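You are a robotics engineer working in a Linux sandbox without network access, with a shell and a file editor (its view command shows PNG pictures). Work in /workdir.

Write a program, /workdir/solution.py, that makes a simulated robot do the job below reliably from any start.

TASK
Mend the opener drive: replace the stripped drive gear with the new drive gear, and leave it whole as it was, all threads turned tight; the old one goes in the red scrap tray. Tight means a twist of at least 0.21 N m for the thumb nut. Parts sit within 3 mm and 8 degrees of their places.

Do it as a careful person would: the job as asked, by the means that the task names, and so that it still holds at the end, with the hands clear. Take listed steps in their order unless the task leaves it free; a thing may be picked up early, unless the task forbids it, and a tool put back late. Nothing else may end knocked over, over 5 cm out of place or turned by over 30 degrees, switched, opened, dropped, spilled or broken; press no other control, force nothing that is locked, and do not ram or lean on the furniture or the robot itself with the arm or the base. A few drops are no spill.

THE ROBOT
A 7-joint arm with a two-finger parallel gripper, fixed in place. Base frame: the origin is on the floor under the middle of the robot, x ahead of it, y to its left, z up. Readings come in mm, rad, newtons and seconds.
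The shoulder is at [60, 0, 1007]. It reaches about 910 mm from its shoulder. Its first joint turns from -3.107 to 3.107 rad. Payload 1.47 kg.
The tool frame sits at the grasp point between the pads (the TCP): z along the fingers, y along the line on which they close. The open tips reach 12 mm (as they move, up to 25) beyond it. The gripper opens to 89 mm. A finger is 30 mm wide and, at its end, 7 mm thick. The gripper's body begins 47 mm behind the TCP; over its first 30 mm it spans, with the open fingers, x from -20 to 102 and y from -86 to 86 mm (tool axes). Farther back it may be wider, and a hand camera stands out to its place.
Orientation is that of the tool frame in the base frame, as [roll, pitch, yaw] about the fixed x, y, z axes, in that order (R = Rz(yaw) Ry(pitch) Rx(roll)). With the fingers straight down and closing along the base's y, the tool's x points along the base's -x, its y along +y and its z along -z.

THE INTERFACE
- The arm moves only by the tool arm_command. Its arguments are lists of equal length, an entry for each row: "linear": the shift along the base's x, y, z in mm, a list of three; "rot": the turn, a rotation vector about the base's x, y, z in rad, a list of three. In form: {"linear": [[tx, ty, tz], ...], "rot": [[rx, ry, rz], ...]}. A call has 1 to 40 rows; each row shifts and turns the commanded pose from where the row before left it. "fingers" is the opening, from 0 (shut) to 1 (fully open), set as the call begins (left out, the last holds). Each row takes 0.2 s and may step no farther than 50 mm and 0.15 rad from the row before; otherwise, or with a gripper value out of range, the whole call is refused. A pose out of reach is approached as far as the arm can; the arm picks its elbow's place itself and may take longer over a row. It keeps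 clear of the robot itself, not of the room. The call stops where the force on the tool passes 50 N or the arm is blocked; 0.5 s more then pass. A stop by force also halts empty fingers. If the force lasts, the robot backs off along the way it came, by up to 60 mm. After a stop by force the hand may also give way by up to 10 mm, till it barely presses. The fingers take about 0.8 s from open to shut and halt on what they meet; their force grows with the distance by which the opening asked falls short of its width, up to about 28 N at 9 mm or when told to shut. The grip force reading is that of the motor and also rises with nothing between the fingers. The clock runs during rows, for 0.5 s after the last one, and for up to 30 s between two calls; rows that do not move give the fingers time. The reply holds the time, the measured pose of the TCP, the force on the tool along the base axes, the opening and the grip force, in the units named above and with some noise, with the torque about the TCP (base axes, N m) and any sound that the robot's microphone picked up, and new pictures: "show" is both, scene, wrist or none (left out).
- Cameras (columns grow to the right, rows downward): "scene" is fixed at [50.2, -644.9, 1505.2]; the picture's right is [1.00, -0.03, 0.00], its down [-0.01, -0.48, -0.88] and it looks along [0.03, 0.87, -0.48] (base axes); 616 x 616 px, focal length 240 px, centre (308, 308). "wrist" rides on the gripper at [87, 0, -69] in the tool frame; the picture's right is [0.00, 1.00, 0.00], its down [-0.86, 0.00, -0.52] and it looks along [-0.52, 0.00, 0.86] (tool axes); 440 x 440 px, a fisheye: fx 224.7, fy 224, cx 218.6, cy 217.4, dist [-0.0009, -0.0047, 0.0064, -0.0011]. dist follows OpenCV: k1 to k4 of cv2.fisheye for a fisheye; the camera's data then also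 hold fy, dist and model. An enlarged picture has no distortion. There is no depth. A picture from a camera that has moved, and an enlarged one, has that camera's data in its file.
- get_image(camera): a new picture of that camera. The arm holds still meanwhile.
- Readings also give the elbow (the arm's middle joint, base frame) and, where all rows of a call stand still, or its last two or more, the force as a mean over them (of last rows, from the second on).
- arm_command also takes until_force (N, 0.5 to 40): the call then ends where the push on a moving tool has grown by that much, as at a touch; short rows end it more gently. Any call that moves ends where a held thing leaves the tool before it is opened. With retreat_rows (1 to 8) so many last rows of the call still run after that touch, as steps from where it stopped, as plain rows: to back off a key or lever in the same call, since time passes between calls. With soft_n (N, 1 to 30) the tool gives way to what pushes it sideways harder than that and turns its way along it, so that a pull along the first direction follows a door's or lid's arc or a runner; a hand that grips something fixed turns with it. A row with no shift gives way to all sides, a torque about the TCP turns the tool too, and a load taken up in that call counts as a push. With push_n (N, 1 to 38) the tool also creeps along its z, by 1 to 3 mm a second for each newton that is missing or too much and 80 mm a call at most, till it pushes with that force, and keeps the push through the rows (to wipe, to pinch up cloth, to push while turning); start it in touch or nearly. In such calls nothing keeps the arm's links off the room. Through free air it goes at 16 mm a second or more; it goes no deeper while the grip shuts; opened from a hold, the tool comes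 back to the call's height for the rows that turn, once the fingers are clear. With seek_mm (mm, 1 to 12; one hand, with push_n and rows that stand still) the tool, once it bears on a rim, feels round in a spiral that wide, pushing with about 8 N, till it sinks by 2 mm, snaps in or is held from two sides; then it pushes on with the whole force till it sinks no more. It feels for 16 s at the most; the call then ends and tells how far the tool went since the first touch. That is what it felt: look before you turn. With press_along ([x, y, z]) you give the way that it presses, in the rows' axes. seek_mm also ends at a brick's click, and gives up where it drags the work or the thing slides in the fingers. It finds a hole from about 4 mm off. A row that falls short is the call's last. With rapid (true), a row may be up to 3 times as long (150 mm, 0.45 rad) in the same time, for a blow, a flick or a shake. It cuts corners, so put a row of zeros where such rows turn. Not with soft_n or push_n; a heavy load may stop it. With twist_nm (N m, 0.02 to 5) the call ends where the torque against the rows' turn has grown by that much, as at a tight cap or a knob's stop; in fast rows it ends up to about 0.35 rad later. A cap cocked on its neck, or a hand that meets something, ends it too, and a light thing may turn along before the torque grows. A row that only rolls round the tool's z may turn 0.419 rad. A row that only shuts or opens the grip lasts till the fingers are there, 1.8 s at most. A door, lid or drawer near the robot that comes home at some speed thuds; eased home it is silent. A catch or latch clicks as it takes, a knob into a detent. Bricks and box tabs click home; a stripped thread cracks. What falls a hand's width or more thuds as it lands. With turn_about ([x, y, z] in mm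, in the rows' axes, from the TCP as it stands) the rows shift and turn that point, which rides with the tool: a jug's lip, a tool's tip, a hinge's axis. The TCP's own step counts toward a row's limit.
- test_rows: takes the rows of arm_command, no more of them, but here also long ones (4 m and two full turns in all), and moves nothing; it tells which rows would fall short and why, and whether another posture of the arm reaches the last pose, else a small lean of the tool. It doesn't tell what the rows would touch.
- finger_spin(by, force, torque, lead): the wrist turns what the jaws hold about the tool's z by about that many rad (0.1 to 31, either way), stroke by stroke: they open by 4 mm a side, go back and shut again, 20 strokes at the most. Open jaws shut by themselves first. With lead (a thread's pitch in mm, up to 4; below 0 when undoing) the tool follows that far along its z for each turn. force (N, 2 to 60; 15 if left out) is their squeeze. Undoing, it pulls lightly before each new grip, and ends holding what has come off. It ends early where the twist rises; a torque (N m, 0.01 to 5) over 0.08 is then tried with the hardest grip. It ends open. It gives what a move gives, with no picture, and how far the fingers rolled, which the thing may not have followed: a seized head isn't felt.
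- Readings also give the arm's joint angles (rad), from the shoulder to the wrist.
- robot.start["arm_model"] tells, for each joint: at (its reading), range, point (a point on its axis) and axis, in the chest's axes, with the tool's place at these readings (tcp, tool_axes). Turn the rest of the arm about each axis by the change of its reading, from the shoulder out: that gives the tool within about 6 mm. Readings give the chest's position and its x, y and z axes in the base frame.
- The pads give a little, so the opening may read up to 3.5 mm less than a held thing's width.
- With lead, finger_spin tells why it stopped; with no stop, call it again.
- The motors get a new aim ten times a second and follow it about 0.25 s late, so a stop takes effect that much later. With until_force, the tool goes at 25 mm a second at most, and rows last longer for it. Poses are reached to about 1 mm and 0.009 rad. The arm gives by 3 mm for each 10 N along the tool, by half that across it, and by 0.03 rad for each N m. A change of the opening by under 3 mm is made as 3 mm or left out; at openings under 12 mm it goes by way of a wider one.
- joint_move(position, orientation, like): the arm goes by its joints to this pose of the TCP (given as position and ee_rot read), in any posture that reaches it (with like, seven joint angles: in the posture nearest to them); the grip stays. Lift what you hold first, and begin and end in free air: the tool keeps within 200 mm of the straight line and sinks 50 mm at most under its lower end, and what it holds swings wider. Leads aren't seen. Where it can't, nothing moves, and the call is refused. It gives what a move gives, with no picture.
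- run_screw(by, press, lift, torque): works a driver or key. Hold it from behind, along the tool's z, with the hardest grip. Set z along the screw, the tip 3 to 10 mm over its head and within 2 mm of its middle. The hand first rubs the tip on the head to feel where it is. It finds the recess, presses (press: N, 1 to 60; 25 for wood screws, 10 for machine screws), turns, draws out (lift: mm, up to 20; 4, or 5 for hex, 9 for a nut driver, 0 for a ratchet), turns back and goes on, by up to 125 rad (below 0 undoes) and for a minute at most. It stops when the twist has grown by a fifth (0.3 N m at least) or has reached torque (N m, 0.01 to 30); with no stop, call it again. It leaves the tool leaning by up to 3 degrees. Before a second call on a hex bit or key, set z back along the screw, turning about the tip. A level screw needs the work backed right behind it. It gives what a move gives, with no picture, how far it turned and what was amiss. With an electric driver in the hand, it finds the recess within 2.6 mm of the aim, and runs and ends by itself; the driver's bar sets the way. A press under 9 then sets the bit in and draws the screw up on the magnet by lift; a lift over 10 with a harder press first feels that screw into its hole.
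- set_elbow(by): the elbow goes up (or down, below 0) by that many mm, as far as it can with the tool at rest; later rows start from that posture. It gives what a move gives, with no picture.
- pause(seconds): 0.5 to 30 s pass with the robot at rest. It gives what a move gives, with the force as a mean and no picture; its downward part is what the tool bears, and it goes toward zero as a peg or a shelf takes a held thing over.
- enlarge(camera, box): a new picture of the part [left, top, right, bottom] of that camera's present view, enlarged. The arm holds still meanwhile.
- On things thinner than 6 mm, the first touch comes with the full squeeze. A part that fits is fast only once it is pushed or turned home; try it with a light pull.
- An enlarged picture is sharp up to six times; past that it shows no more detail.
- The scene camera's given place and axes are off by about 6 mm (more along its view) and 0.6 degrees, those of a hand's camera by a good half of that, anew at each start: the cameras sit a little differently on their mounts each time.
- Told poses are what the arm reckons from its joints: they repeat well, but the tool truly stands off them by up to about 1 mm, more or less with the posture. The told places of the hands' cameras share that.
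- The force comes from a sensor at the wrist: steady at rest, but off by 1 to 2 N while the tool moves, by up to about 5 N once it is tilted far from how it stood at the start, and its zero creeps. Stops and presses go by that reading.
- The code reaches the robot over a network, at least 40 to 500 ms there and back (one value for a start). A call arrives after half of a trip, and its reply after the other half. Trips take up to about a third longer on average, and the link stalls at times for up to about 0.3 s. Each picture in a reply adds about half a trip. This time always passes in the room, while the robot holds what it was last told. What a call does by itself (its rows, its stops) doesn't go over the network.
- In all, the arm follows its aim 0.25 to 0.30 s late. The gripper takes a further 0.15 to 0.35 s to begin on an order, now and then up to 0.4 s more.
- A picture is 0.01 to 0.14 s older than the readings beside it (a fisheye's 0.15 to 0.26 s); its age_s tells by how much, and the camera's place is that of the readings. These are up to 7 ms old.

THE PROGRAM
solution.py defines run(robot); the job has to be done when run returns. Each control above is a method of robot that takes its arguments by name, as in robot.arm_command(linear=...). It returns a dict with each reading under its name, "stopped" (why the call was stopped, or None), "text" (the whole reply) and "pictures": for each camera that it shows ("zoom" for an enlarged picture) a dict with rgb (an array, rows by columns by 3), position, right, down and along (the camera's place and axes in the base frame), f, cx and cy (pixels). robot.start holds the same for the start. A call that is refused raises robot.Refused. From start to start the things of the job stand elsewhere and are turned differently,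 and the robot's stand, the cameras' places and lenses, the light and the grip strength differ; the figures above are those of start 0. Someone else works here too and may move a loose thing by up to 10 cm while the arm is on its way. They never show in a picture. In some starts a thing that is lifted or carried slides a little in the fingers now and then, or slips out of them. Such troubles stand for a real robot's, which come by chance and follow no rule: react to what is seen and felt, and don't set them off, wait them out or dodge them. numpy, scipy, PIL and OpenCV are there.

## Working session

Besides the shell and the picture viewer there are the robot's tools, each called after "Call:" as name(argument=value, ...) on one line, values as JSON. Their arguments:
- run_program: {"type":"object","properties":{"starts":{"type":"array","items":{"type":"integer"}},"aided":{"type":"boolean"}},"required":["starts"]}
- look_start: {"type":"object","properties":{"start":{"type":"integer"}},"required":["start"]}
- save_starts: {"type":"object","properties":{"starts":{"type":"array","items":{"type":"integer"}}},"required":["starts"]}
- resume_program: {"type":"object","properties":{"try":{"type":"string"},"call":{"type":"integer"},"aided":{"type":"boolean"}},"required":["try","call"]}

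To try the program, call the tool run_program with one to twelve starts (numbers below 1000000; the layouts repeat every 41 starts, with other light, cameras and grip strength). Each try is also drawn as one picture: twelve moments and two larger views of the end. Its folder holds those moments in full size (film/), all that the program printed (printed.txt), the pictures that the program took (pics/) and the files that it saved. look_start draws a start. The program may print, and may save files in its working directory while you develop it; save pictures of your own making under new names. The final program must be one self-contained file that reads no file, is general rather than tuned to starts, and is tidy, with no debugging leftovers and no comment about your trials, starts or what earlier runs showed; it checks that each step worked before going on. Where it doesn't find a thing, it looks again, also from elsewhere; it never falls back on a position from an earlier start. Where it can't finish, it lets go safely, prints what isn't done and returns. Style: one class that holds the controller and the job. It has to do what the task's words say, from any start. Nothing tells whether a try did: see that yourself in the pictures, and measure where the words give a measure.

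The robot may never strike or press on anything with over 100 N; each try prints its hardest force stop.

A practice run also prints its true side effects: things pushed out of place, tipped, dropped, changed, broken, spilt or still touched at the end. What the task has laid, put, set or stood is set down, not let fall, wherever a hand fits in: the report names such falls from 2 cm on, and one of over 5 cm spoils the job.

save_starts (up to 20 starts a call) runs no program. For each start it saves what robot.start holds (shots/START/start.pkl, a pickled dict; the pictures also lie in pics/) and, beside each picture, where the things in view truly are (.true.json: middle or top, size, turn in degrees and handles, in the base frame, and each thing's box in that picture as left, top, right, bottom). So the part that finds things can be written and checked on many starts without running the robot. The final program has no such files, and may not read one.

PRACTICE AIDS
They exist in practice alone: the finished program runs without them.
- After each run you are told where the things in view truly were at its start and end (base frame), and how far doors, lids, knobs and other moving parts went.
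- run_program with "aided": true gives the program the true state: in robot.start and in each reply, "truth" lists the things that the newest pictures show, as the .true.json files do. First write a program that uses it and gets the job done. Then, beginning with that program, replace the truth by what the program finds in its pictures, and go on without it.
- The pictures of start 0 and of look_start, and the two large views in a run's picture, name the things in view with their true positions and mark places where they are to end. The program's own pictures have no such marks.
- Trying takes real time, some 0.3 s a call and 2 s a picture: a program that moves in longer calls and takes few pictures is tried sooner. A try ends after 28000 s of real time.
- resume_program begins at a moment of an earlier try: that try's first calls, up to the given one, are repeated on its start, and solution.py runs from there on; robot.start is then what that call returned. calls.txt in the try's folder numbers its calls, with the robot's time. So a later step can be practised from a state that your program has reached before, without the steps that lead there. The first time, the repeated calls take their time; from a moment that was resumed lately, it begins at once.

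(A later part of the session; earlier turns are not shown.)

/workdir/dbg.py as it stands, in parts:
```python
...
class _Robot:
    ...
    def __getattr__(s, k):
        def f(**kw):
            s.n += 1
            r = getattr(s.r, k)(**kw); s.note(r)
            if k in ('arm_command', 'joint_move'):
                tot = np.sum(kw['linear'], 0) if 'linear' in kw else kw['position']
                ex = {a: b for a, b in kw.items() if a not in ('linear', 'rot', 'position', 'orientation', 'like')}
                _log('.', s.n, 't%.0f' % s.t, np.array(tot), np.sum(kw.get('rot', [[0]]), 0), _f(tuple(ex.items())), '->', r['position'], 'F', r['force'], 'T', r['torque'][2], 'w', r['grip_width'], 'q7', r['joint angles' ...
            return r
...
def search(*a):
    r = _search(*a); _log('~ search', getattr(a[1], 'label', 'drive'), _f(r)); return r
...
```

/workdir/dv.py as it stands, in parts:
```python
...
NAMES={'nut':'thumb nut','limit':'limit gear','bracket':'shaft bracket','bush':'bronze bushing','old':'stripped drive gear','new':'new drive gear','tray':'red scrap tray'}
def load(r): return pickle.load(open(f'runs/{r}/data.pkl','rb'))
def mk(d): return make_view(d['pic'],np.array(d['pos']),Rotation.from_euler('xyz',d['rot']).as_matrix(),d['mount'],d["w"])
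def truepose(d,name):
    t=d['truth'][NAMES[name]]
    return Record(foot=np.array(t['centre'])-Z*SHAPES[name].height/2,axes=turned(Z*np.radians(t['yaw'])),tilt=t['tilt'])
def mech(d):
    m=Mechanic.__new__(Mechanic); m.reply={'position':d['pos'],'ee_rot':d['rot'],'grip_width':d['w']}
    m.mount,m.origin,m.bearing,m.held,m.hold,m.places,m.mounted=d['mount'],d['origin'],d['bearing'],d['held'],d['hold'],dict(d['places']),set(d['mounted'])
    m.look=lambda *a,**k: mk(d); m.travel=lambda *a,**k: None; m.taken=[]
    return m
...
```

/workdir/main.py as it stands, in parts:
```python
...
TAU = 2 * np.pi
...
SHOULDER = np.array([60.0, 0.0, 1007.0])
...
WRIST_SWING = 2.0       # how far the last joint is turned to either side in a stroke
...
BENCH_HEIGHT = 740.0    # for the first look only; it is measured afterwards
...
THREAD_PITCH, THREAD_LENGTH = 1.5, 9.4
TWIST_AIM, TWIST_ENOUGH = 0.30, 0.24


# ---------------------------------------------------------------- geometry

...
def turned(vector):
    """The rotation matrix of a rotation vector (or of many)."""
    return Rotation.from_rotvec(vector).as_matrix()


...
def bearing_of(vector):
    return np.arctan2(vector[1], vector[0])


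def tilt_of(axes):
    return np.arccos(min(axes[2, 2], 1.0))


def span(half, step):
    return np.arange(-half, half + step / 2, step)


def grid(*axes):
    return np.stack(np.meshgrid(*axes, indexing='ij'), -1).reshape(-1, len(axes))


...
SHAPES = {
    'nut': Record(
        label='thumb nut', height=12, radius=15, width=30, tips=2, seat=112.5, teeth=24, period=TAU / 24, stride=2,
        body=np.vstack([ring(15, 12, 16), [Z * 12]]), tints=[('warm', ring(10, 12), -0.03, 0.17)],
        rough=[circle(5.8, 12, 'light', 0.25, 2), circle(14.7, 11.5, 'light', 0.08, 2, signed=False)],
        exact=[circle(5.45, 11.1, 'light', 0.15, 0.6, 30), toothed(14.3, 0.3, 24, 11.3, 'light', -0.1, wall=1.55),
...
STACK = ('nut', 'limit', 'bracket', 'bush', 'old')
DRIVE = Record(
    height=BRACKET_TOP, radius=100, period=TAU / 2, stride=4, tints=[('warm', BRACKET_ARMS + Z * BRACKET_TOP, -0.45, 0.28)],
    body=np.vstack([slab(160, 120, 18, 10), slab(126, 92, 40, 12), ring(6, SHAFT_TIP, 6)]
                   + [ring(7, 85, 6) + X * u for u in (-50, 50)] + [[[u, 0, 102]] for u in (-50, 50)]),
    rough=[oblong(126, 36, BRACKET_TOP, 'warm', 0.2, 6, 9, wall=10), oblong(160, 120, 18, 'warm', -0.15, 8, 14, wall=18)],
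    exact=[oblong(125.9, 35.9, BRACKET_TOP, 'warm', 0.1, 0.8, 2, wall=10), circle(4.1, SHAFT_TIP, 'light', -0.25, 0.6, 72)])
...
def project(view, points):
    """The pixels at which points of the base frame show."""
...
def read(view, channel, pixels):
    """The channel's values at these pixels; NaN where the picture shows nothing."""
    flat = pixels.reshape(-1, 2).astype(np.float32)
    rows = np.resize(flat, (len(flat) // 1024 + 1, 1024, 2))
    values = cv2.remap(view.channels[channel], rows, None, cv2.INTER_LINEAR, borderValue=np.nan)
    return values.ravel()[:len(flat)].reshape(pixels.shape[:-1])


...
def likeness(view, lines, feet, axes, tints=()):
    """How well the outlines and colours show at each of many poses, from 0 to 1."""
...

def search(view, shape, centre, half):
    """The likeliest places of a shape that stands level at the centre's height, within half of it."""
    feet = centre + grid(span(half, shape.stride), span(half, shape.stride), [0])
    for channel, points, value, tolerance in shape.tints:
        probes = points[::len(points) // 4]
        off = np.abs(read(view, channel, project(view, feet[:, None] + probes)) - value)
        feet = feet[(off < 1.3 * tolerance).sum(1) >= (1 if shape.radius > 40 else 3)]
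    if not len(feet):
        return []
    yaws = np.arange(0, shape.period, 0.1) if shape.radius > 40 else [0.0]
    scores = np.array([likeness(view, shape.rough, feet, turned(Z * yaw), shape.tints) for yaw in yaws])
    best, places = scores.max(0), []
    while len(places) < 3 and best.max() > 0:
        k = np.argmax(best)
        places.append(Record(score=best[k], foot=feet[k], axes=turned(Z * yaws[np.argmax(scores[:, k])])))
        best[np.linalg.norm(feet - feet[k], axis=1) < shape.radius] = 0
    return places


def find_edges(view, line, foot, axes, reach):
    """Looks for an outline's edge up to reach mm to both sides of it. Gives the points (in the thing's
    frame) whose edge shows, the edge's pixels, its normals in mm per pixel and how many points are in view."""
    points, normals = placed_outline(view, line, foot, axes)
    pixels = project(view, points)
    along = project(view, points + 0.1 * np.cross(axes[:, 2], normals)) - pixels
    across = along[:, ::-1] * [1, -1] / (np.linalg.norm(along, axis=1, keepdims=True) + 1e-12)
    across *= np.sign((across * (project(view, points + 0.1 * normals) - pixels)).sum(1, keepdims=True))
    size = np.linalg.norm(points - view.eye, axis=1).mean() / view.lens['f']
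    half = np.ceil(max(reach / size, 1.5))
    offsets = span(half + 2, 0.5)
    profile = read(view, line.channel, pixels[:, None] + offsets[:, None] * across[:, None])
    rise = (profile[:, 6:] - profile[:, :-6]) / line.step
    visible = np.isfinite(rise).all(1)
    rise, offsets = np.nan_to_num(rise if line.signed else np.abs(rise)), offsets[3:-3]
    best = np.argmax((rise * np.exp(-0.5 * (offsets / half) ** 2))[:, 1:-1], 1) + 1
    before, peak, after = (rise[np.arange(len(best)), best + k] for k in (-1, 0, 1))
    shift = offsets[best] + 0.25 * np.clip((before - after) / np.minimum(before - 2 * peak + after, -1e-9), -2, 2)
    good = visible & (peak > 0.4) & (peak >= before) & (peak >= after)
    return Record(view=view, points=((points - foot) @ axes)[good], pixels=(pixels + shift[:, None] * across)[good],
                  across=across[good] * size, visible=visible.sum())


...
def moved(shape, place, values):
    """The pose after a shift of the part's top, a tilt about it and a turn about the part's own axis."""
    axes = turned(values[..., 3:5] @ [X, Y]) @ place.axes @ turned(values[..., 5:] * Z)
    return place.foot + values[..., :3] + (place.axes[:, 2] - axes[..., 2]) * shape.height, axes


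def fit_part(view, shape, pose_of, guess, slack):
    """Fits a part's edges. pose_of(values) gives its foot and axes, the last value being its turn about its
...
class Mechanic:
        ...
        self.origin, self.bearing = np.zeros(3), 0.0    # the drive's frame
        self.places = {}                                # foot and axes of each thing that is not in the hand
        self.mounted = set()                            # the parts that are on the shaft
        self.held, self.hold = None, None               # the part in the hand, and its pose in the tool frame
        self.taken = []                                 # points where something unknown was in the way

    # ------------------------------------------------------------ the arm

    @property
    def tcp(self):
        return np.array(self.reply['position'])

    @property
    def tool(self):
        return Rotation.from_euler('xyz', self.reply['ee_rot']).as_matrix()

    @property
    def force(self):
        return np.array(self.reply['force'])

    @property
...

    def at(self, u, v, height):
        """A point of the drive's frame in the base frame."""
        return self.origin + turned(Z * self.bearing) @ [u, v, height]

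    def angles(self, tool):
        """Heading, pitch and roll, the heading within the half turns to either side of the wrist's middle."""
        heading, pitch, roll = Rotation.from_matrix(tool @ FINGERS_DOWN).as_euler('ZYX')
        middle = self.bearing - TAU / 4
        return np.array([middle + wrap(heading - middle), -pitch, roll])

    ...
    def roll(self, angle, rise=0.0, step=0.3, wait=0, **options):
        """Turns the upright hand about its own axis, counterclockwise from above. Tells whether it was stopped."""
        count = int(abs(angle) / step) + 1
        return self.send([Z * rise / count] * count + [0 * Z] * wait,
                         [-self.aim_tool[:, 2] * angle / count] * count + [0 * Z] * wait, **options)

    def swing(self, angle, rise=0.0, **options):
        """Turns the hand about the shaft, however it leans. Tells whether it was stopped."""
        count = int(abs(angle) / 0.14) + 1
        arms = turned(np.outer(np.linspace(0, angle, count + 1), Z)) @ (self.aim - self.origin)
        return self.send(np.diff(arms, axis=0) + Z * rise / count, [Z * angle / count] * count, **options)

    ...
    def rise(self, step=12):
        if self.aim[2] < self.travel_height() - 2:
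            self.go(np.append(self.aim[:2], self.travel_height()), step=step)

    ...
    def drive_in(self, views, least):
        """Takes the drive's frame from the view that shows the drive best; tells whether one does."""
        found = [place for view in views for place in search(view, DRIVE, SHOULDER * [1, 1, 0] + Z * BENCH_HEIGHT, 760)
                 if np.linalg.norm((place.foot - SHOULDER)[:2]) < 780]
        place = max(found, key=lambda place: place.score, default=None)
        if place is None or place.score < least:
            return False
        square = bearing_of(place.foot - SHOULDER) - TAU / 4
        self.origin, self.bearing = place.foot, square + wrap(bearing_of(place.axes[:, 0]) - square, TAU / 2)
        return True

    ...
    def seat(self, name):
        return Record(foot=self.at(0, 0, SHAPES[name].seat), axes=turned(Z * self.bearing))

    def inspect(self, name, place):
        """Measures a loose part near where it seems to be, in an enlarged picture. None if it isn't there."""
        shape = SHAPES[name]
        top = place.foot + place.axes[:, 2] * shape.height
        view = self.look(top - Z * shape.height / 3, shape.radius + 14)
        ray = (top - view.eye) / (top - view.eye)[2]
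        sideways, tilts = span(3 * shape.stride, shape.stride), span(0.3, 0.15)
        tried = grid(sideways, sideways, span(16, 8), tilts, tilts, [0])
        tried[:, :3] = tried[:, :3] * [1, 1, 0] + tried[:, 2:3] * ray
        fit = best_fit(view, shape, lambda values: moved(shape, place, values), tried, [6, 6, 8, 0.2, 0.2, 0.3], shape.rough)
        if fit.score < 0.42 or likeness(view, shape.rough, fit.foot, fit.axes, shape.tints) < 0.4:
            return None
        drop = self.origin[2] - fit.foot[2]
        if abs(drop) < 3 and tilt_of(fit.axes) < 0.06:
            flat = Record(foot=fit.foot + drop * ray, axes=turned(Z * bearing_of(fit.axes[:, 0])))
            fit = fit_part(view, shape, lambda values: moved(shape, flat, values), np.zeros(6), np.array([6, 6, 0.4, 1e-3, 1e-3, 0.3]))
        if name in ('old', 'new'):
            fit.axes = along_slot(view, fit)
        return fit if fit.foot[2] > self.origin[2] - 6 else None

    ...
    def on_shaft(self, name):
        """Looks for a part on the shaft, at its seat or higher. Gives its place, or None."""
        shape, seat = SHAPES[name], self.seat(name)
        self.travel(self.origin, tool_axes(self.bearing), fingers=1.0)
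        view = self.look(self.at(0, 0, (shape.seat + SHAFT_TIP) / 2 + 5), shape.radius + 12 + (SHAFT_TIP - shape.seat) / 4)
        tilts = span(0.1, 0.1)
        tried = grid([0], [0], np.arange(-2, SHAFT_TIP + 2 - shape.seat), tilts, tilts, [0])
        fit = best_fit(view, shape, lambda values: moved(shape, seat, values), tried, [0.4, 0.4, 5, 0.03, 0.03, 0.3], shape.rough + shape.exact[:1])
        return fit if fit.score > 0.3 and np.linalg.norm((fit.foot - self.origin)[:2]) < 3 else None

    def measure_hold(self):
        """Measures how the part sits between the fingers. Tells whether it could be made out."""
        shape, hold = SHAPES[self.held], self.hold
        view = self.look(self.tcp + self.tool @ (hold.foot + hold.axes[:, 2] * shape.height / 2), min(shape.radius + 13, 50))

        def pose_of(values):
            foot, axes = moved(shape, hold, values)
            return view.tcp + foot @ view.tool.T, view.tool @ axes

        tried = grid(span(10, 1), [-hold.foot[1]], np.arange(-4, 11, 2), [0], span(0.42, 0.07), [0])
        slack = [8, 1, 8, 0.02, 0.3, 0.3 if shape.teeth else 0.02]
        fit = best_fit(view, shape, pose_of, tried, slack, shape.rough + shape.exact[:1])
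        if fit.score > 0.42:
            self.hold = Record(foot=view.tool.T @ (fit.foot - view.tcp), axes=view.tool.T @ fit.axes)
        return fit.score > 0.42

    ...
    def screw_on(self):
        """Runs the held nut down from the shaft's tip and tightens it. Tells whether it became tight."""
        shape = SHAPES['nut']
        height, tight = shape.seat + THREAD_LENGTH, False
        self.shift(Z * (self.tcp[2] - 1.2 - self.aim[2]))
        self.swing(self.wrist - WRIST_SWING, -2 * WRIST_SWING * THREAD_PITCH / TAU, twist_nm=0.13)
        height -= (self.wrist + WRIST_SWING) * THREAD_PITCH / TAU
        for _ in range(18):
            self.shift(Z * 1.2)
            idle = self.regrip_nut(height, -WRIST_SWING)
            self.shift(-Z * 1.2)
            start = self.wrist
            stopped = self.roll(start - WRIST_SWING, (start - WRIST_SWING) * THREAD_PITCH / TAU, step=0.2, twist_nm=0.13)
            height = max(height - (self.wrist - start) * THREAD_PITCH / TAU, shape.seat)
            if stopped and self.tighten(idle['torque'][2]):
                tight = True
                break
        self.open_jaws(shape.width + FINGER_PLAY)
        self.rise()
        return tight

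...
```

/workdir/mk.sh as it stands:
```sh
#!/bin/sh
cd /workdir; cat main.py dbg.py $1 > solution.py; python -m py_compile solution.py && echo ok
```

```bash
cd /workdir; cp main.py main_v1.py; python - <<'EOF'
s=open('main.py').read()
def rep(a,b):
    global s
    assert s.count(a)==1,(s.count(a),a)
    s=s.replace(a,b)
rep('''    best = np.argmax((rise * np.exp(-0.5 * (offsets / half) ** 2))[:, 1:-1], 1) + 1
    before, peak, after = (rise[np.arange(len(best)), best + k] for k in (-1, 0, 1))
    shift = offsets[best] + 0.25 * np.clip((before - after) / np.minimum(before - 2 * peak + after, -1e-9), -2, 2)
    good = visible & (peak > 0.4) & (peak >= before) & (peak >= after)
''','''    peaks = rise[:, 1:-1] * (rise[:, 1:-1] >= np.maximum(rise[:, :-2], rise[:, 2:]))
    best = np.argmax(peaks * np.exp(-0.5 * (offsets[1:-1] / half) ** 2), 1) + 1
    before, peak, after = (rise[np.arange(len(best)), best + k] for k in (-1, 0, 1))
    shift = offsets[best] + 0.25 * np.clip((before - after) / np.minimum(before - 2 * peak + after, -1e-9), -2, 2)
    good = visible & (peak > 0.4) & (peak >= before) & (peak >= after)
''')
rep('''def search(view, shape, centre, half):
    """The likeliest places of a shape that stands level at the centre's height, within half of it."""
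    feet = centre + grid(span(half, shape.stride), span(half, shape.stride), [0])
''','''def search(view, shape, centre, half):
    """The likeliest places of a shape that stands level at the centre's height, within half of it."""
    offsets = grid(span(half, shape.stride), span(half, shape.stride), [0])
    feet = centre + offsets[np.linalg.norm(offsets, axis=1) < 1.15 * half]
''')
rep('''    scores = np.array([likeness(view, shape.rough, feet, turned(Z * yaw), shape.tints) for yaw in yaws])
''','''    scores = np.hstack([[likeness(view, shape.rough, some, turned(Z * yaw), shape.tints) for yaw in yaws]
                        for some in np.array_split(feet, len(feet) // 2000 + 1)])
''')
rep('''        found = [place for view in views for place in search(view, DRIVE, SHOULDER * [1, 1, 0] + Z * BENCH_HEIGHT, 760)
                 if np.linalg.norm((place.foot - SHOULDER)[:2]) < 780]
''','''        found = [place for view in views for place in search(view, DRIVE, SHOULDER * [1, 1, 0] + Z * BENCH_HEIGHT, 720)]
''')
rep('''        if abs(drop) < 3 and tilt_of(fit.axes) < 0.06:
            flat = Record(foot=fit.foot + drop * ray, axes=turned(Z * bearing_of(fit.axes[:, 0])))
            fit = fit_part(view, shape, lambda values: moved(shape, flat, values), np.zeros(6), np.array([6, 6, 0.4, 1e-3, 1e-3, 0.3]))
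''','''        if abs(drop) < 9 and tilt_of(fit.axes) < 0.15:
            top = fit.foot + fit.axes[:, 2] * shape.height
            lying = Record(foot=top + drop * ray - Z * shape.height, axes=turned(Z * bearing_of(fit.axes[:, 0])))
            flat = fit_part(view, shape, lambda values: moved(shape, lying, values), np.zeros(6), np.array([6, 6, 0.4, 1e-3, 1e-3, 0.3]))
            fit = flat if flat.score > fit.score - 0.12 else fit
''')
rep('''    def at(self, u, v, height):''','''    @property
    def heading(self):
        return self.angles(self.tool)[0]

    def at(self, u, v, height):''')
rep('''        self.swing(self.wrist - WRIST_SWING, -2 * WRIST_SWING * THREAD_PITCH / TAU, twist_nm=0.13)
        height -= (self.wrist + WRIST_SWING) * THREAD_PITCH / TAU
''','''        start = self.heading
        self.swing(self.wrist - WRIST_SWING, -2 * WRIST_SWING * THREAD_PITCH / TAU, twist_nm=0.13)
        height -= (start - self.heading) * THREAD_PITCH / TAU
''')
rep('''            start = self.wrist
            stopped = self.roll(start - WRIST_SWING, (start - WRIST_SWING) * THREAD_PITCH / TAU, step=0.2, twist_nm=0.13)
            height = max(height - (self.wrist - start) * THREAD_PITCH / TAU, shape.seat)
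''','''            start, angle = self.heading, self.wrist - WRIST_SWING
            stopped = self.roll(angle, angle * THREAD_PITCH / TAU, step=0.2, twist_nm=0.13)
            height = max(height - (start - self.heading) * THREAD_PITCH / TAU, shape.seat)
''')
open('main.py','w').write(s)
s=open('dbg.py').read()
rep("""'REACH' if 'out of reach' in r['text'] else '')""","""[x for x in r['text'].split('\\n') if x.split(':')[0] not in ('time_s','position','ee_rot','force','mean force','torque','grip_width','finger_force','joint angles','elbow','chest position','chest axes',"joints allow a turn about the tool's z of") and not x.startswith('stopped')] or '')""")
open('dbg.py','w').write(s)
EOF
cat > u2.py <<'EOF'
from dv import *
import main
_b=main.best_fit
for r in sys.argv[1:]:
    for d in load(r):
        k=d['stack'][-1]
        m=mech(d); v=mk(d)
        if k=='inspect':
            c=[(np.linalg.norm(project(v,np.array(d['truth'][NAMES[n]]['centre']))-220),n) for n in STACK+('new',) if NAMES[n] in d['truth'] and d['truth'][NAMES[n]]['centre'][2]<780]
            dist,n=min(c); p=truepose(d,n); p0=Record(foot=p.foot+[1,-1,0],axes=p.axes); 
            f=m.inspect(n,p0)
            print(r,d['tag'],n,None if f is None else ('%.2f'%f.score,f.foot-p.foot,'%.1f'%np.degrees(tilt_of(f.axes))))
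        if k=='measure_hold':
            n=d['held']; p=truepose(d,n)
            def bf(*a):
                global last; last=_b(*a); return last
            main.best_fit=bf; ok=m.measure_hold(); main.best_fit=_b
            print(r,d['tag'],'%.2f'%last.score,last.foot-p.foot,'%.1f'%np.degrees(tilt_of(last.axes)),p.tilt)
EOF
python u2.py 019_start0 019_start3
```

```text
019_start0 12_inspect_ new ('0.80', array([ 0.19, -0.96,  0.6 ]), '0.0')
019_start0 14_measure_hold_nut 0.82 [ 1.08 -0.97  0.53] 0.7 1
019_start0 16_measure_hold_limit 0.97 [ 1.39 -1.27 -0.3 ] 0.3 0
019_start0 19_inspect_ limit ('0.80', array([ 0.9 , -0.38,  0.32]), '0.0')
019_start0 20_measure_hold_bracket 0.83 [ 1.42 -1.33 -0.51] 0.3 0
019_start0 22_measure_hold_bush 0.89 [ 1.17 -1.48  0.02] 0.1 0
019_start0 25_measure_hold_old 0.79 [0.62 0.14 0.79] 0.6 0
019_start0 29_inspect_ old ('1.00', array([ 1.41, -0.18,  0.43]), '0.2')
019_start0 31_inspect_ new ('0.99', array([ 0.74, -1.04,  0.61]), '0.0')
019_start0 32_inspect_ new ('0.98', array([ 0.83, -1.02,  0.68]), '0.0')
019_start0 33_measure_hold_new 0.89 [ 1.05 -0.88  0.58] 0.1 0
019_start0 34_measure_hold_new 0.88 [ 1.42 -0.65  1.09] 0.2 0
019_start0 37_inspect_ bush ('1.00', array([ 1.62, -0.27,  0.37]), '0.0')
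019_start0 38_inspect_ bush ('1.00', array([ 1.23, -0.49,  0.37]), '0.0')
019_start0 39_measure_hold_bush 0.91 [ 1.55 -1.18  0.2 ] 0.1 0
019_start0 40_measure_hold_bush 0.97 [ 1.94 -1.14  0.06] 0.2 0
019_start0 43_inspect_ bracket ('0.74', array([ 1.64, -1.28,  0.32]), '0.0')
019_start0 44_inspect_ bracket ('0.80', array([ 0.95, -1.1 ,  0.51]), '0.0')
019_start0 45_measure_hold_bracket 0.83 [ 1.12 -0.96 -0.17] 0.4 0
019_start0 46_measure_hold_bracket 0.80 [ 1.28 -1.12 -0.19] 0.4 0
019_start0 49_inspect_ limit ('0.81', array([ 1.01, -0.35,  0.33]), '0.0')
019_start0 50_inspect_ limit ('0.92', array([ 0.85, -0.55,  0.31]), '0.0')
019_start0 51_measure_hold_limit 0.96 [ 1.4  -0.76 -0.1 ] 0.2 0
019_start0 52_measure_hold_limit 0.89 [ 1.68 -1.26  0.36] 0.6 1
019_start0 55_inspect_ nut ('0.80', array([ 1.28, -0.26,  0.26]), '0.0')
019_start0 56_inspect_ nut ('0.88', array([ 1.16, -0.45,  0.34]), '0.0')
019_start0 57_measure_hold_nut 0.83 [ 1.49 -0.72  0.39] 0.2 0
019_start0 58_measure_hold_nut 0.78 [ 1.92 -1.13  0.97] 1.2 1
019_start3 12_inspect_ new ('0.85', array([-0.34, -0.66,  0.31]), '0.0')
019_start3 14_measure_hold_nut 0.83 [-0.04 -0.43  1.05] 0.6 0
019_start3 16_measure_hold_limit 0.91 [ 0.15 -0.87  0.4 ] 0.2 0
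019_start3 18_measure_hold_bracket 0.81 [ 0.1  -0.1   0.05] 0.5 0
019_start3 20_measure_hold_bush 0.96 [-0.52 -0.2   0.36] 0.1 0
019_start3 23_measure_hold_old 0.80 [-0.91  0.17  1.24] 0.2 0
019_start3 27_inspect_ old ('1.00', array([0.08, 0.11, 0.61]), '0.1')
019_start3 29_inspect_ new ('0.99', array([-0.31, -0.74,  0.63]), '0.0')
019_start3 30_inspect_ new ('0.99', array([-0.41, -0.64,  0.66]), '0.0')
019_start3 31_measure_hold_new 0.94 [-0.38  0.13  0.85] 0.1 0
019_start3 32_measure_hold_new 0.89 [-0.26  0.2   1.07] 0.2 0
019_start3 35_inspect_ bush ('0.98', array([ 0.29, -0.45,  0.18]), '0.0')
019_start3 36_inspect_ bush ('1.00', array([ 0.05, -0.47,  0.2 ]), '0.0')
019_start3 37_measure_hold_bush 0.88 [0.2  0.13 0.75] 0.1 0
019_start3 38_measure_hold_bush 0.88 [-0.11 -0.23  1.17] 0.1 0
019_start3 41_inspect_ bracket ('0.77', array([ 0.21, -0.94,  0.51]), '0.0')
019_start3 42_inspect_ bracket ('0.73', array([ 0.53, -0.21,  0.25]), '0.0')
019_start3 44_inspect_ bracket ('0.86', array([ 0.43, -0.01,  0.6 ]), '0.0')
019_start3 45_inspect_ bracket ('0.86', array([-0.64,  0.31,  0.7 ]), '0.0')
019_start3 46_measure_hold_bracket 0.85 [-0.54 -0.7   0.67] 0.5 0
019_start3 47_measure_hold_bracket 0.84 [-0.44 -0.6   0.66] 0.1 1
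019_start3 50_inspect_ limit ('0.81', array([ 0.07, -0.05,  0.15]), '0.0')
019_start3 51_inspect_ limit ('0.89', array([ 0.08, -0.34,  0.13]), '0.0')
019_start3 52_measure_hold_limit 0.92 [-0.32 -0.6   0.66] 0.2 0
019_start3 53_measure_hold_limit 0.93 [ 0.28 -0.84  0.83] 0.2 0
019_start3 56_inspect_ nut ('0.85', array([ 0.32, -0.45,  0.05]), '0.0')
019_start3 57_inspect_ nut ('0.91', array([ 0.68, -0.41,  0.27]), '0.0')
019_start3 58_measure_hold_nut 0.84 [-0.06 -0.32  1.2 ] 0.5 0
019_start3 59_measure_hold_nut 0.86 [ 0.7  -0.44  0.88] 0.3 1
```

```bash
cd /workdir; cat > u3.py <<'EOF'
from dv import *
import main
_b=main.best_fit
def bf(*a):
    global last; last=_b(*a); return last
main.best_fit=bf
# wrong name on the right place; and an empty place
for r in sys.argv[1:]:
    for d in load(r):
        k=d['stack'][-1]
        m=mech(d); v=mk(d)
        if k=='inspect':
            c=[(np.linalg.norm(project(v,np.array(d['truth'][NAMES[n]]['centre']))-220),n) for n in STACK+('new',) if NAMES[n] in d['truth'] and d['truth'][NAMES[n]]['centre'][2]<780]
            dist,n=min(c); p=truepose(d,n); out=[]
            for o in STACK+('new',):
                if (SHAPES[o].radius>30)!=(SHAPES[n].radius>30): continue
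                f=m.inspect(o,p); s=SHAPES[o]
                out.append('%s %.2f/%.2f%s'%(o,last.score,likeness(v,s.rough,last.foot,last.axes,s.tints),'' if f is None else '*'))
            print(r,d['tag'],n,'|',' '.join(out))
        if k=='on_shaft':
            out=[]
            for o in STACK+('new',):
                f=m.on_shaft(o); out.append('%s %.2f z%.1f%s'%(o,last.score,last.foot[2]-m.seat(o).foot[2],'' if f is None else '*'))
            print(r,d['tag'],sorted(d['mounted']),'|',' '.join(out))
EOF
python u3.py 019_start0 019_start3
```

```text
019_start0 12_inspect_ new | bracket 0.09/0.00 old 0.84/0.03 new 0.84/1.00*
019_start0 19_inspect_ limit | nut 0.30/0.97 limit 0.81/0.93* bush 0.36/0.00
019_start0 29_inspect_ old | bracket 0.13/0.00 old 1.00/0.97* new 1.00/0.08
019_start0 31_inspect_ new | bracket 0.10/0.00 old 0.99/0.03 new 0.99/1.00*
019_start0 32_inspect_ new | bracket 0.09/0.00 old 0.99/0.03 new 0.99/0.99*
019_start0 35_on_shaft_ ['new'] | nut 0.08 z-1.2 limit 0.23 z11.8 bracket 0.11 z31.6 bush 0.21 z-5.3 old 0.79 z-0.3* new 0.79 z-0.3*
019_start0 37_inspect_ bush | nut 0.35/0.00 limit 0.58/0.11 bush 1.00/0.85*
019_start0 38_inspect_ bush | nut 0.26/0.00 limit 0.56/0.18 bush 1.00/0.85*
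019_start0 41_on_shaft_ ['bush', 'new'] | nut 0.09 z-1.0 limit 0.38 z-1.7* bracket 0.11 z2.2 bush 0.71 z-0.9* old 0.48 z-0.6* new 0.48 z-0.6*
019_start0 43_inspect_ bracket | bracket 0.72/0.93* old 0.13/0.00 new 0.10/0.08
019_start0 44_inspect_ bracket | bracket 0.81/0.93* old 0.21/0.00 new 0.09/0.00
019_start0 47_on_shaft_ ['bracket', 'bush', 'new'] | nut 0.08 z7.8 limit 0.19 z-1.1 bracket 0.87 z-0.9* bush 0.69 z0.1* old 0.30 z12.3 new 0.30 z12.3
019_start0 49_inspect_ limit | nut 0.31/0.97 limit 0.82/0.92* bush 0.38/0.00
019_start0 50_inspect_ limit | nut 0.30/0.97 limit 0.90/0.94* bush 0.40/0.00
019_start0 53_on_shaft_ ['bracket', 'bush', 'limit', 'new'] | nut 0.12 z-0.8 limit 0.70 z-0.6* bracket 0.75 z-0.9* bush 0.32 z15.6* old 0.39 z-1.0* new 0.39 z-1.0*
019_start0 55_inspect_ nut | nut 0.80/1.00* limit 0.42/0.00 bush 0.31/0.00
019_start0 56_inspect_ nut | nut 0.87/1.00* limit 0.36/0.00 bush 0.29/0.00
019_start0 59_on_shaft_ ['bracket', 'bush', 'limit', 'new', 'nut'] | nut 0.88 z0.1* limit 0.24 z-2.2 bracket 0.71 z-0.9* bush 0.23 z25.0 old 0.27 z41.8 new 0.26 z-1.5
019_start3 12_inspect_ new | bracket 0.08/0.00 old 0.85/0.02 new 0.85/1.00*
019_start3 27_inspect_ old | bracket 0.15/0.00 old 1.00/0.95* new 1.00/0.14
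019_start3 29_inspect_ new | bracket 0.11/0.00 old 0.99/0.02 new 0.99/1.00*
019_start3 30_inspect_ new | bracket 0.13/0.00 old 0.99/0.02 new 0.99/1.00*
019_start3 33_on_shaft_ ['new'] | nut 0.10 z8.2 limit 0.21 z-1.7 bracket 0.13 z-1.7 bush 0.23 z-1.5 old 0.79 z0.6* new 0.79 z0.6*
019_start3 35_inspect_ bush | nut 0.37/0.01 limit 0.56/0.11 bush 1.00/0.90*
019_start3 36_inspect_ bush | nut 0.25/0.00 limit 0.57/0.21 bush 1.00/0.95*
019_start3 39_on_shaft_ ['bush', 'new'] | nut 0.08 z-0.1 limit 0.36 z-1.6* bracket 0.12 z2.9 bush 0.70 z-0.6* old 0.49 z0.2* new 0.49 z0.2*
019_start3 41_inspect_ bracket | bracket 0.75/0.91* old 0.18/0.00 new 0.12/0.00
019_start3 42_inspect_ bracket | bracket 0.76/0.91* old 0.22/0.00 new 0.16/0.07
019_start3 44_inspect_ bracket | bracket 0.87/0.91* old 0.11/0.00 new 0.06/0.04
019_start3 45_inspect_ bracket | bracket 0.83/0.92* old 0.22/0.00 new 0.12/0.05
019_start3 48_on_shaft_ ['bracket', 'bush', 'new'] | nut 0.06 z7.1 limit 0.16 z-2.4 bracket 0.83 z-0.5* bush 0.64 z-0.2* old 0.27 z15.0 new 0.32 z12.9
019_start3 50_inspect_ limit | nut 0.39/0.91 limit 0.80/0.93* bush 0.47/0.00
019_start3 51_inspect_ limit | nut 0.35/0.88 limit 0.88/0.95* bush 0.49/0.00
019_start3 54_on_shaft_ ['bracket', 'bush', 'limit', 'new'] | nut 0.17 z-1.5 limit 0.72 z-0.6* bracket 0.76 z0.0* bush 0.33 z14.7* old 0.36 z0.2* new 0.36 z0.2*
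019_start3 56_inspect_ nut | nut 0.87/1.00* limit 0.45/0.00 bush 0.36/0.00
019_start3 57_inspect_ nut | nut 0.90/1.00* limit 0.52/0.00 bush 0.32/0.00
019_start3 60_on_shaft_ ['bracket', 'bush', 'limit', 'new', 'nut'] | nut 0.87 z0.1* limit 0.23 z-1.6 bracket 0.65 z-0.8* bush 0.22 z24.9 old 0.34 z41.9 new 0.27 z-1.1
```

```bash
cd /workdir; python - <<'EOF'
s=open('main.py').read()
def rep(a,b,n=1):
    global s
    assert s.count(a)==n,(s.count(a),a)
    s=s.replace(a,b)
rep("TWIST_AIM, TWIST_ENOUGH = 0.30, 0.24\n","TWIST_AIM, TWIST_ENOUGH = 0.30, 0.24\n\nGOOD_FIT = 0.55         # the share of a thing's edges that has to show where they belong\n")
rep("fit.score < 0.42","fit.score < GOOD_FIT")
rep("fit.score > 0.42","fit.score > GOOD_FIT",2)
rep("fit.score > 0.3 and","fit.score > GOOD_FIT and")
open('main.py','w').write(s)
EOF
./mk.sh
```

```text
ok
```

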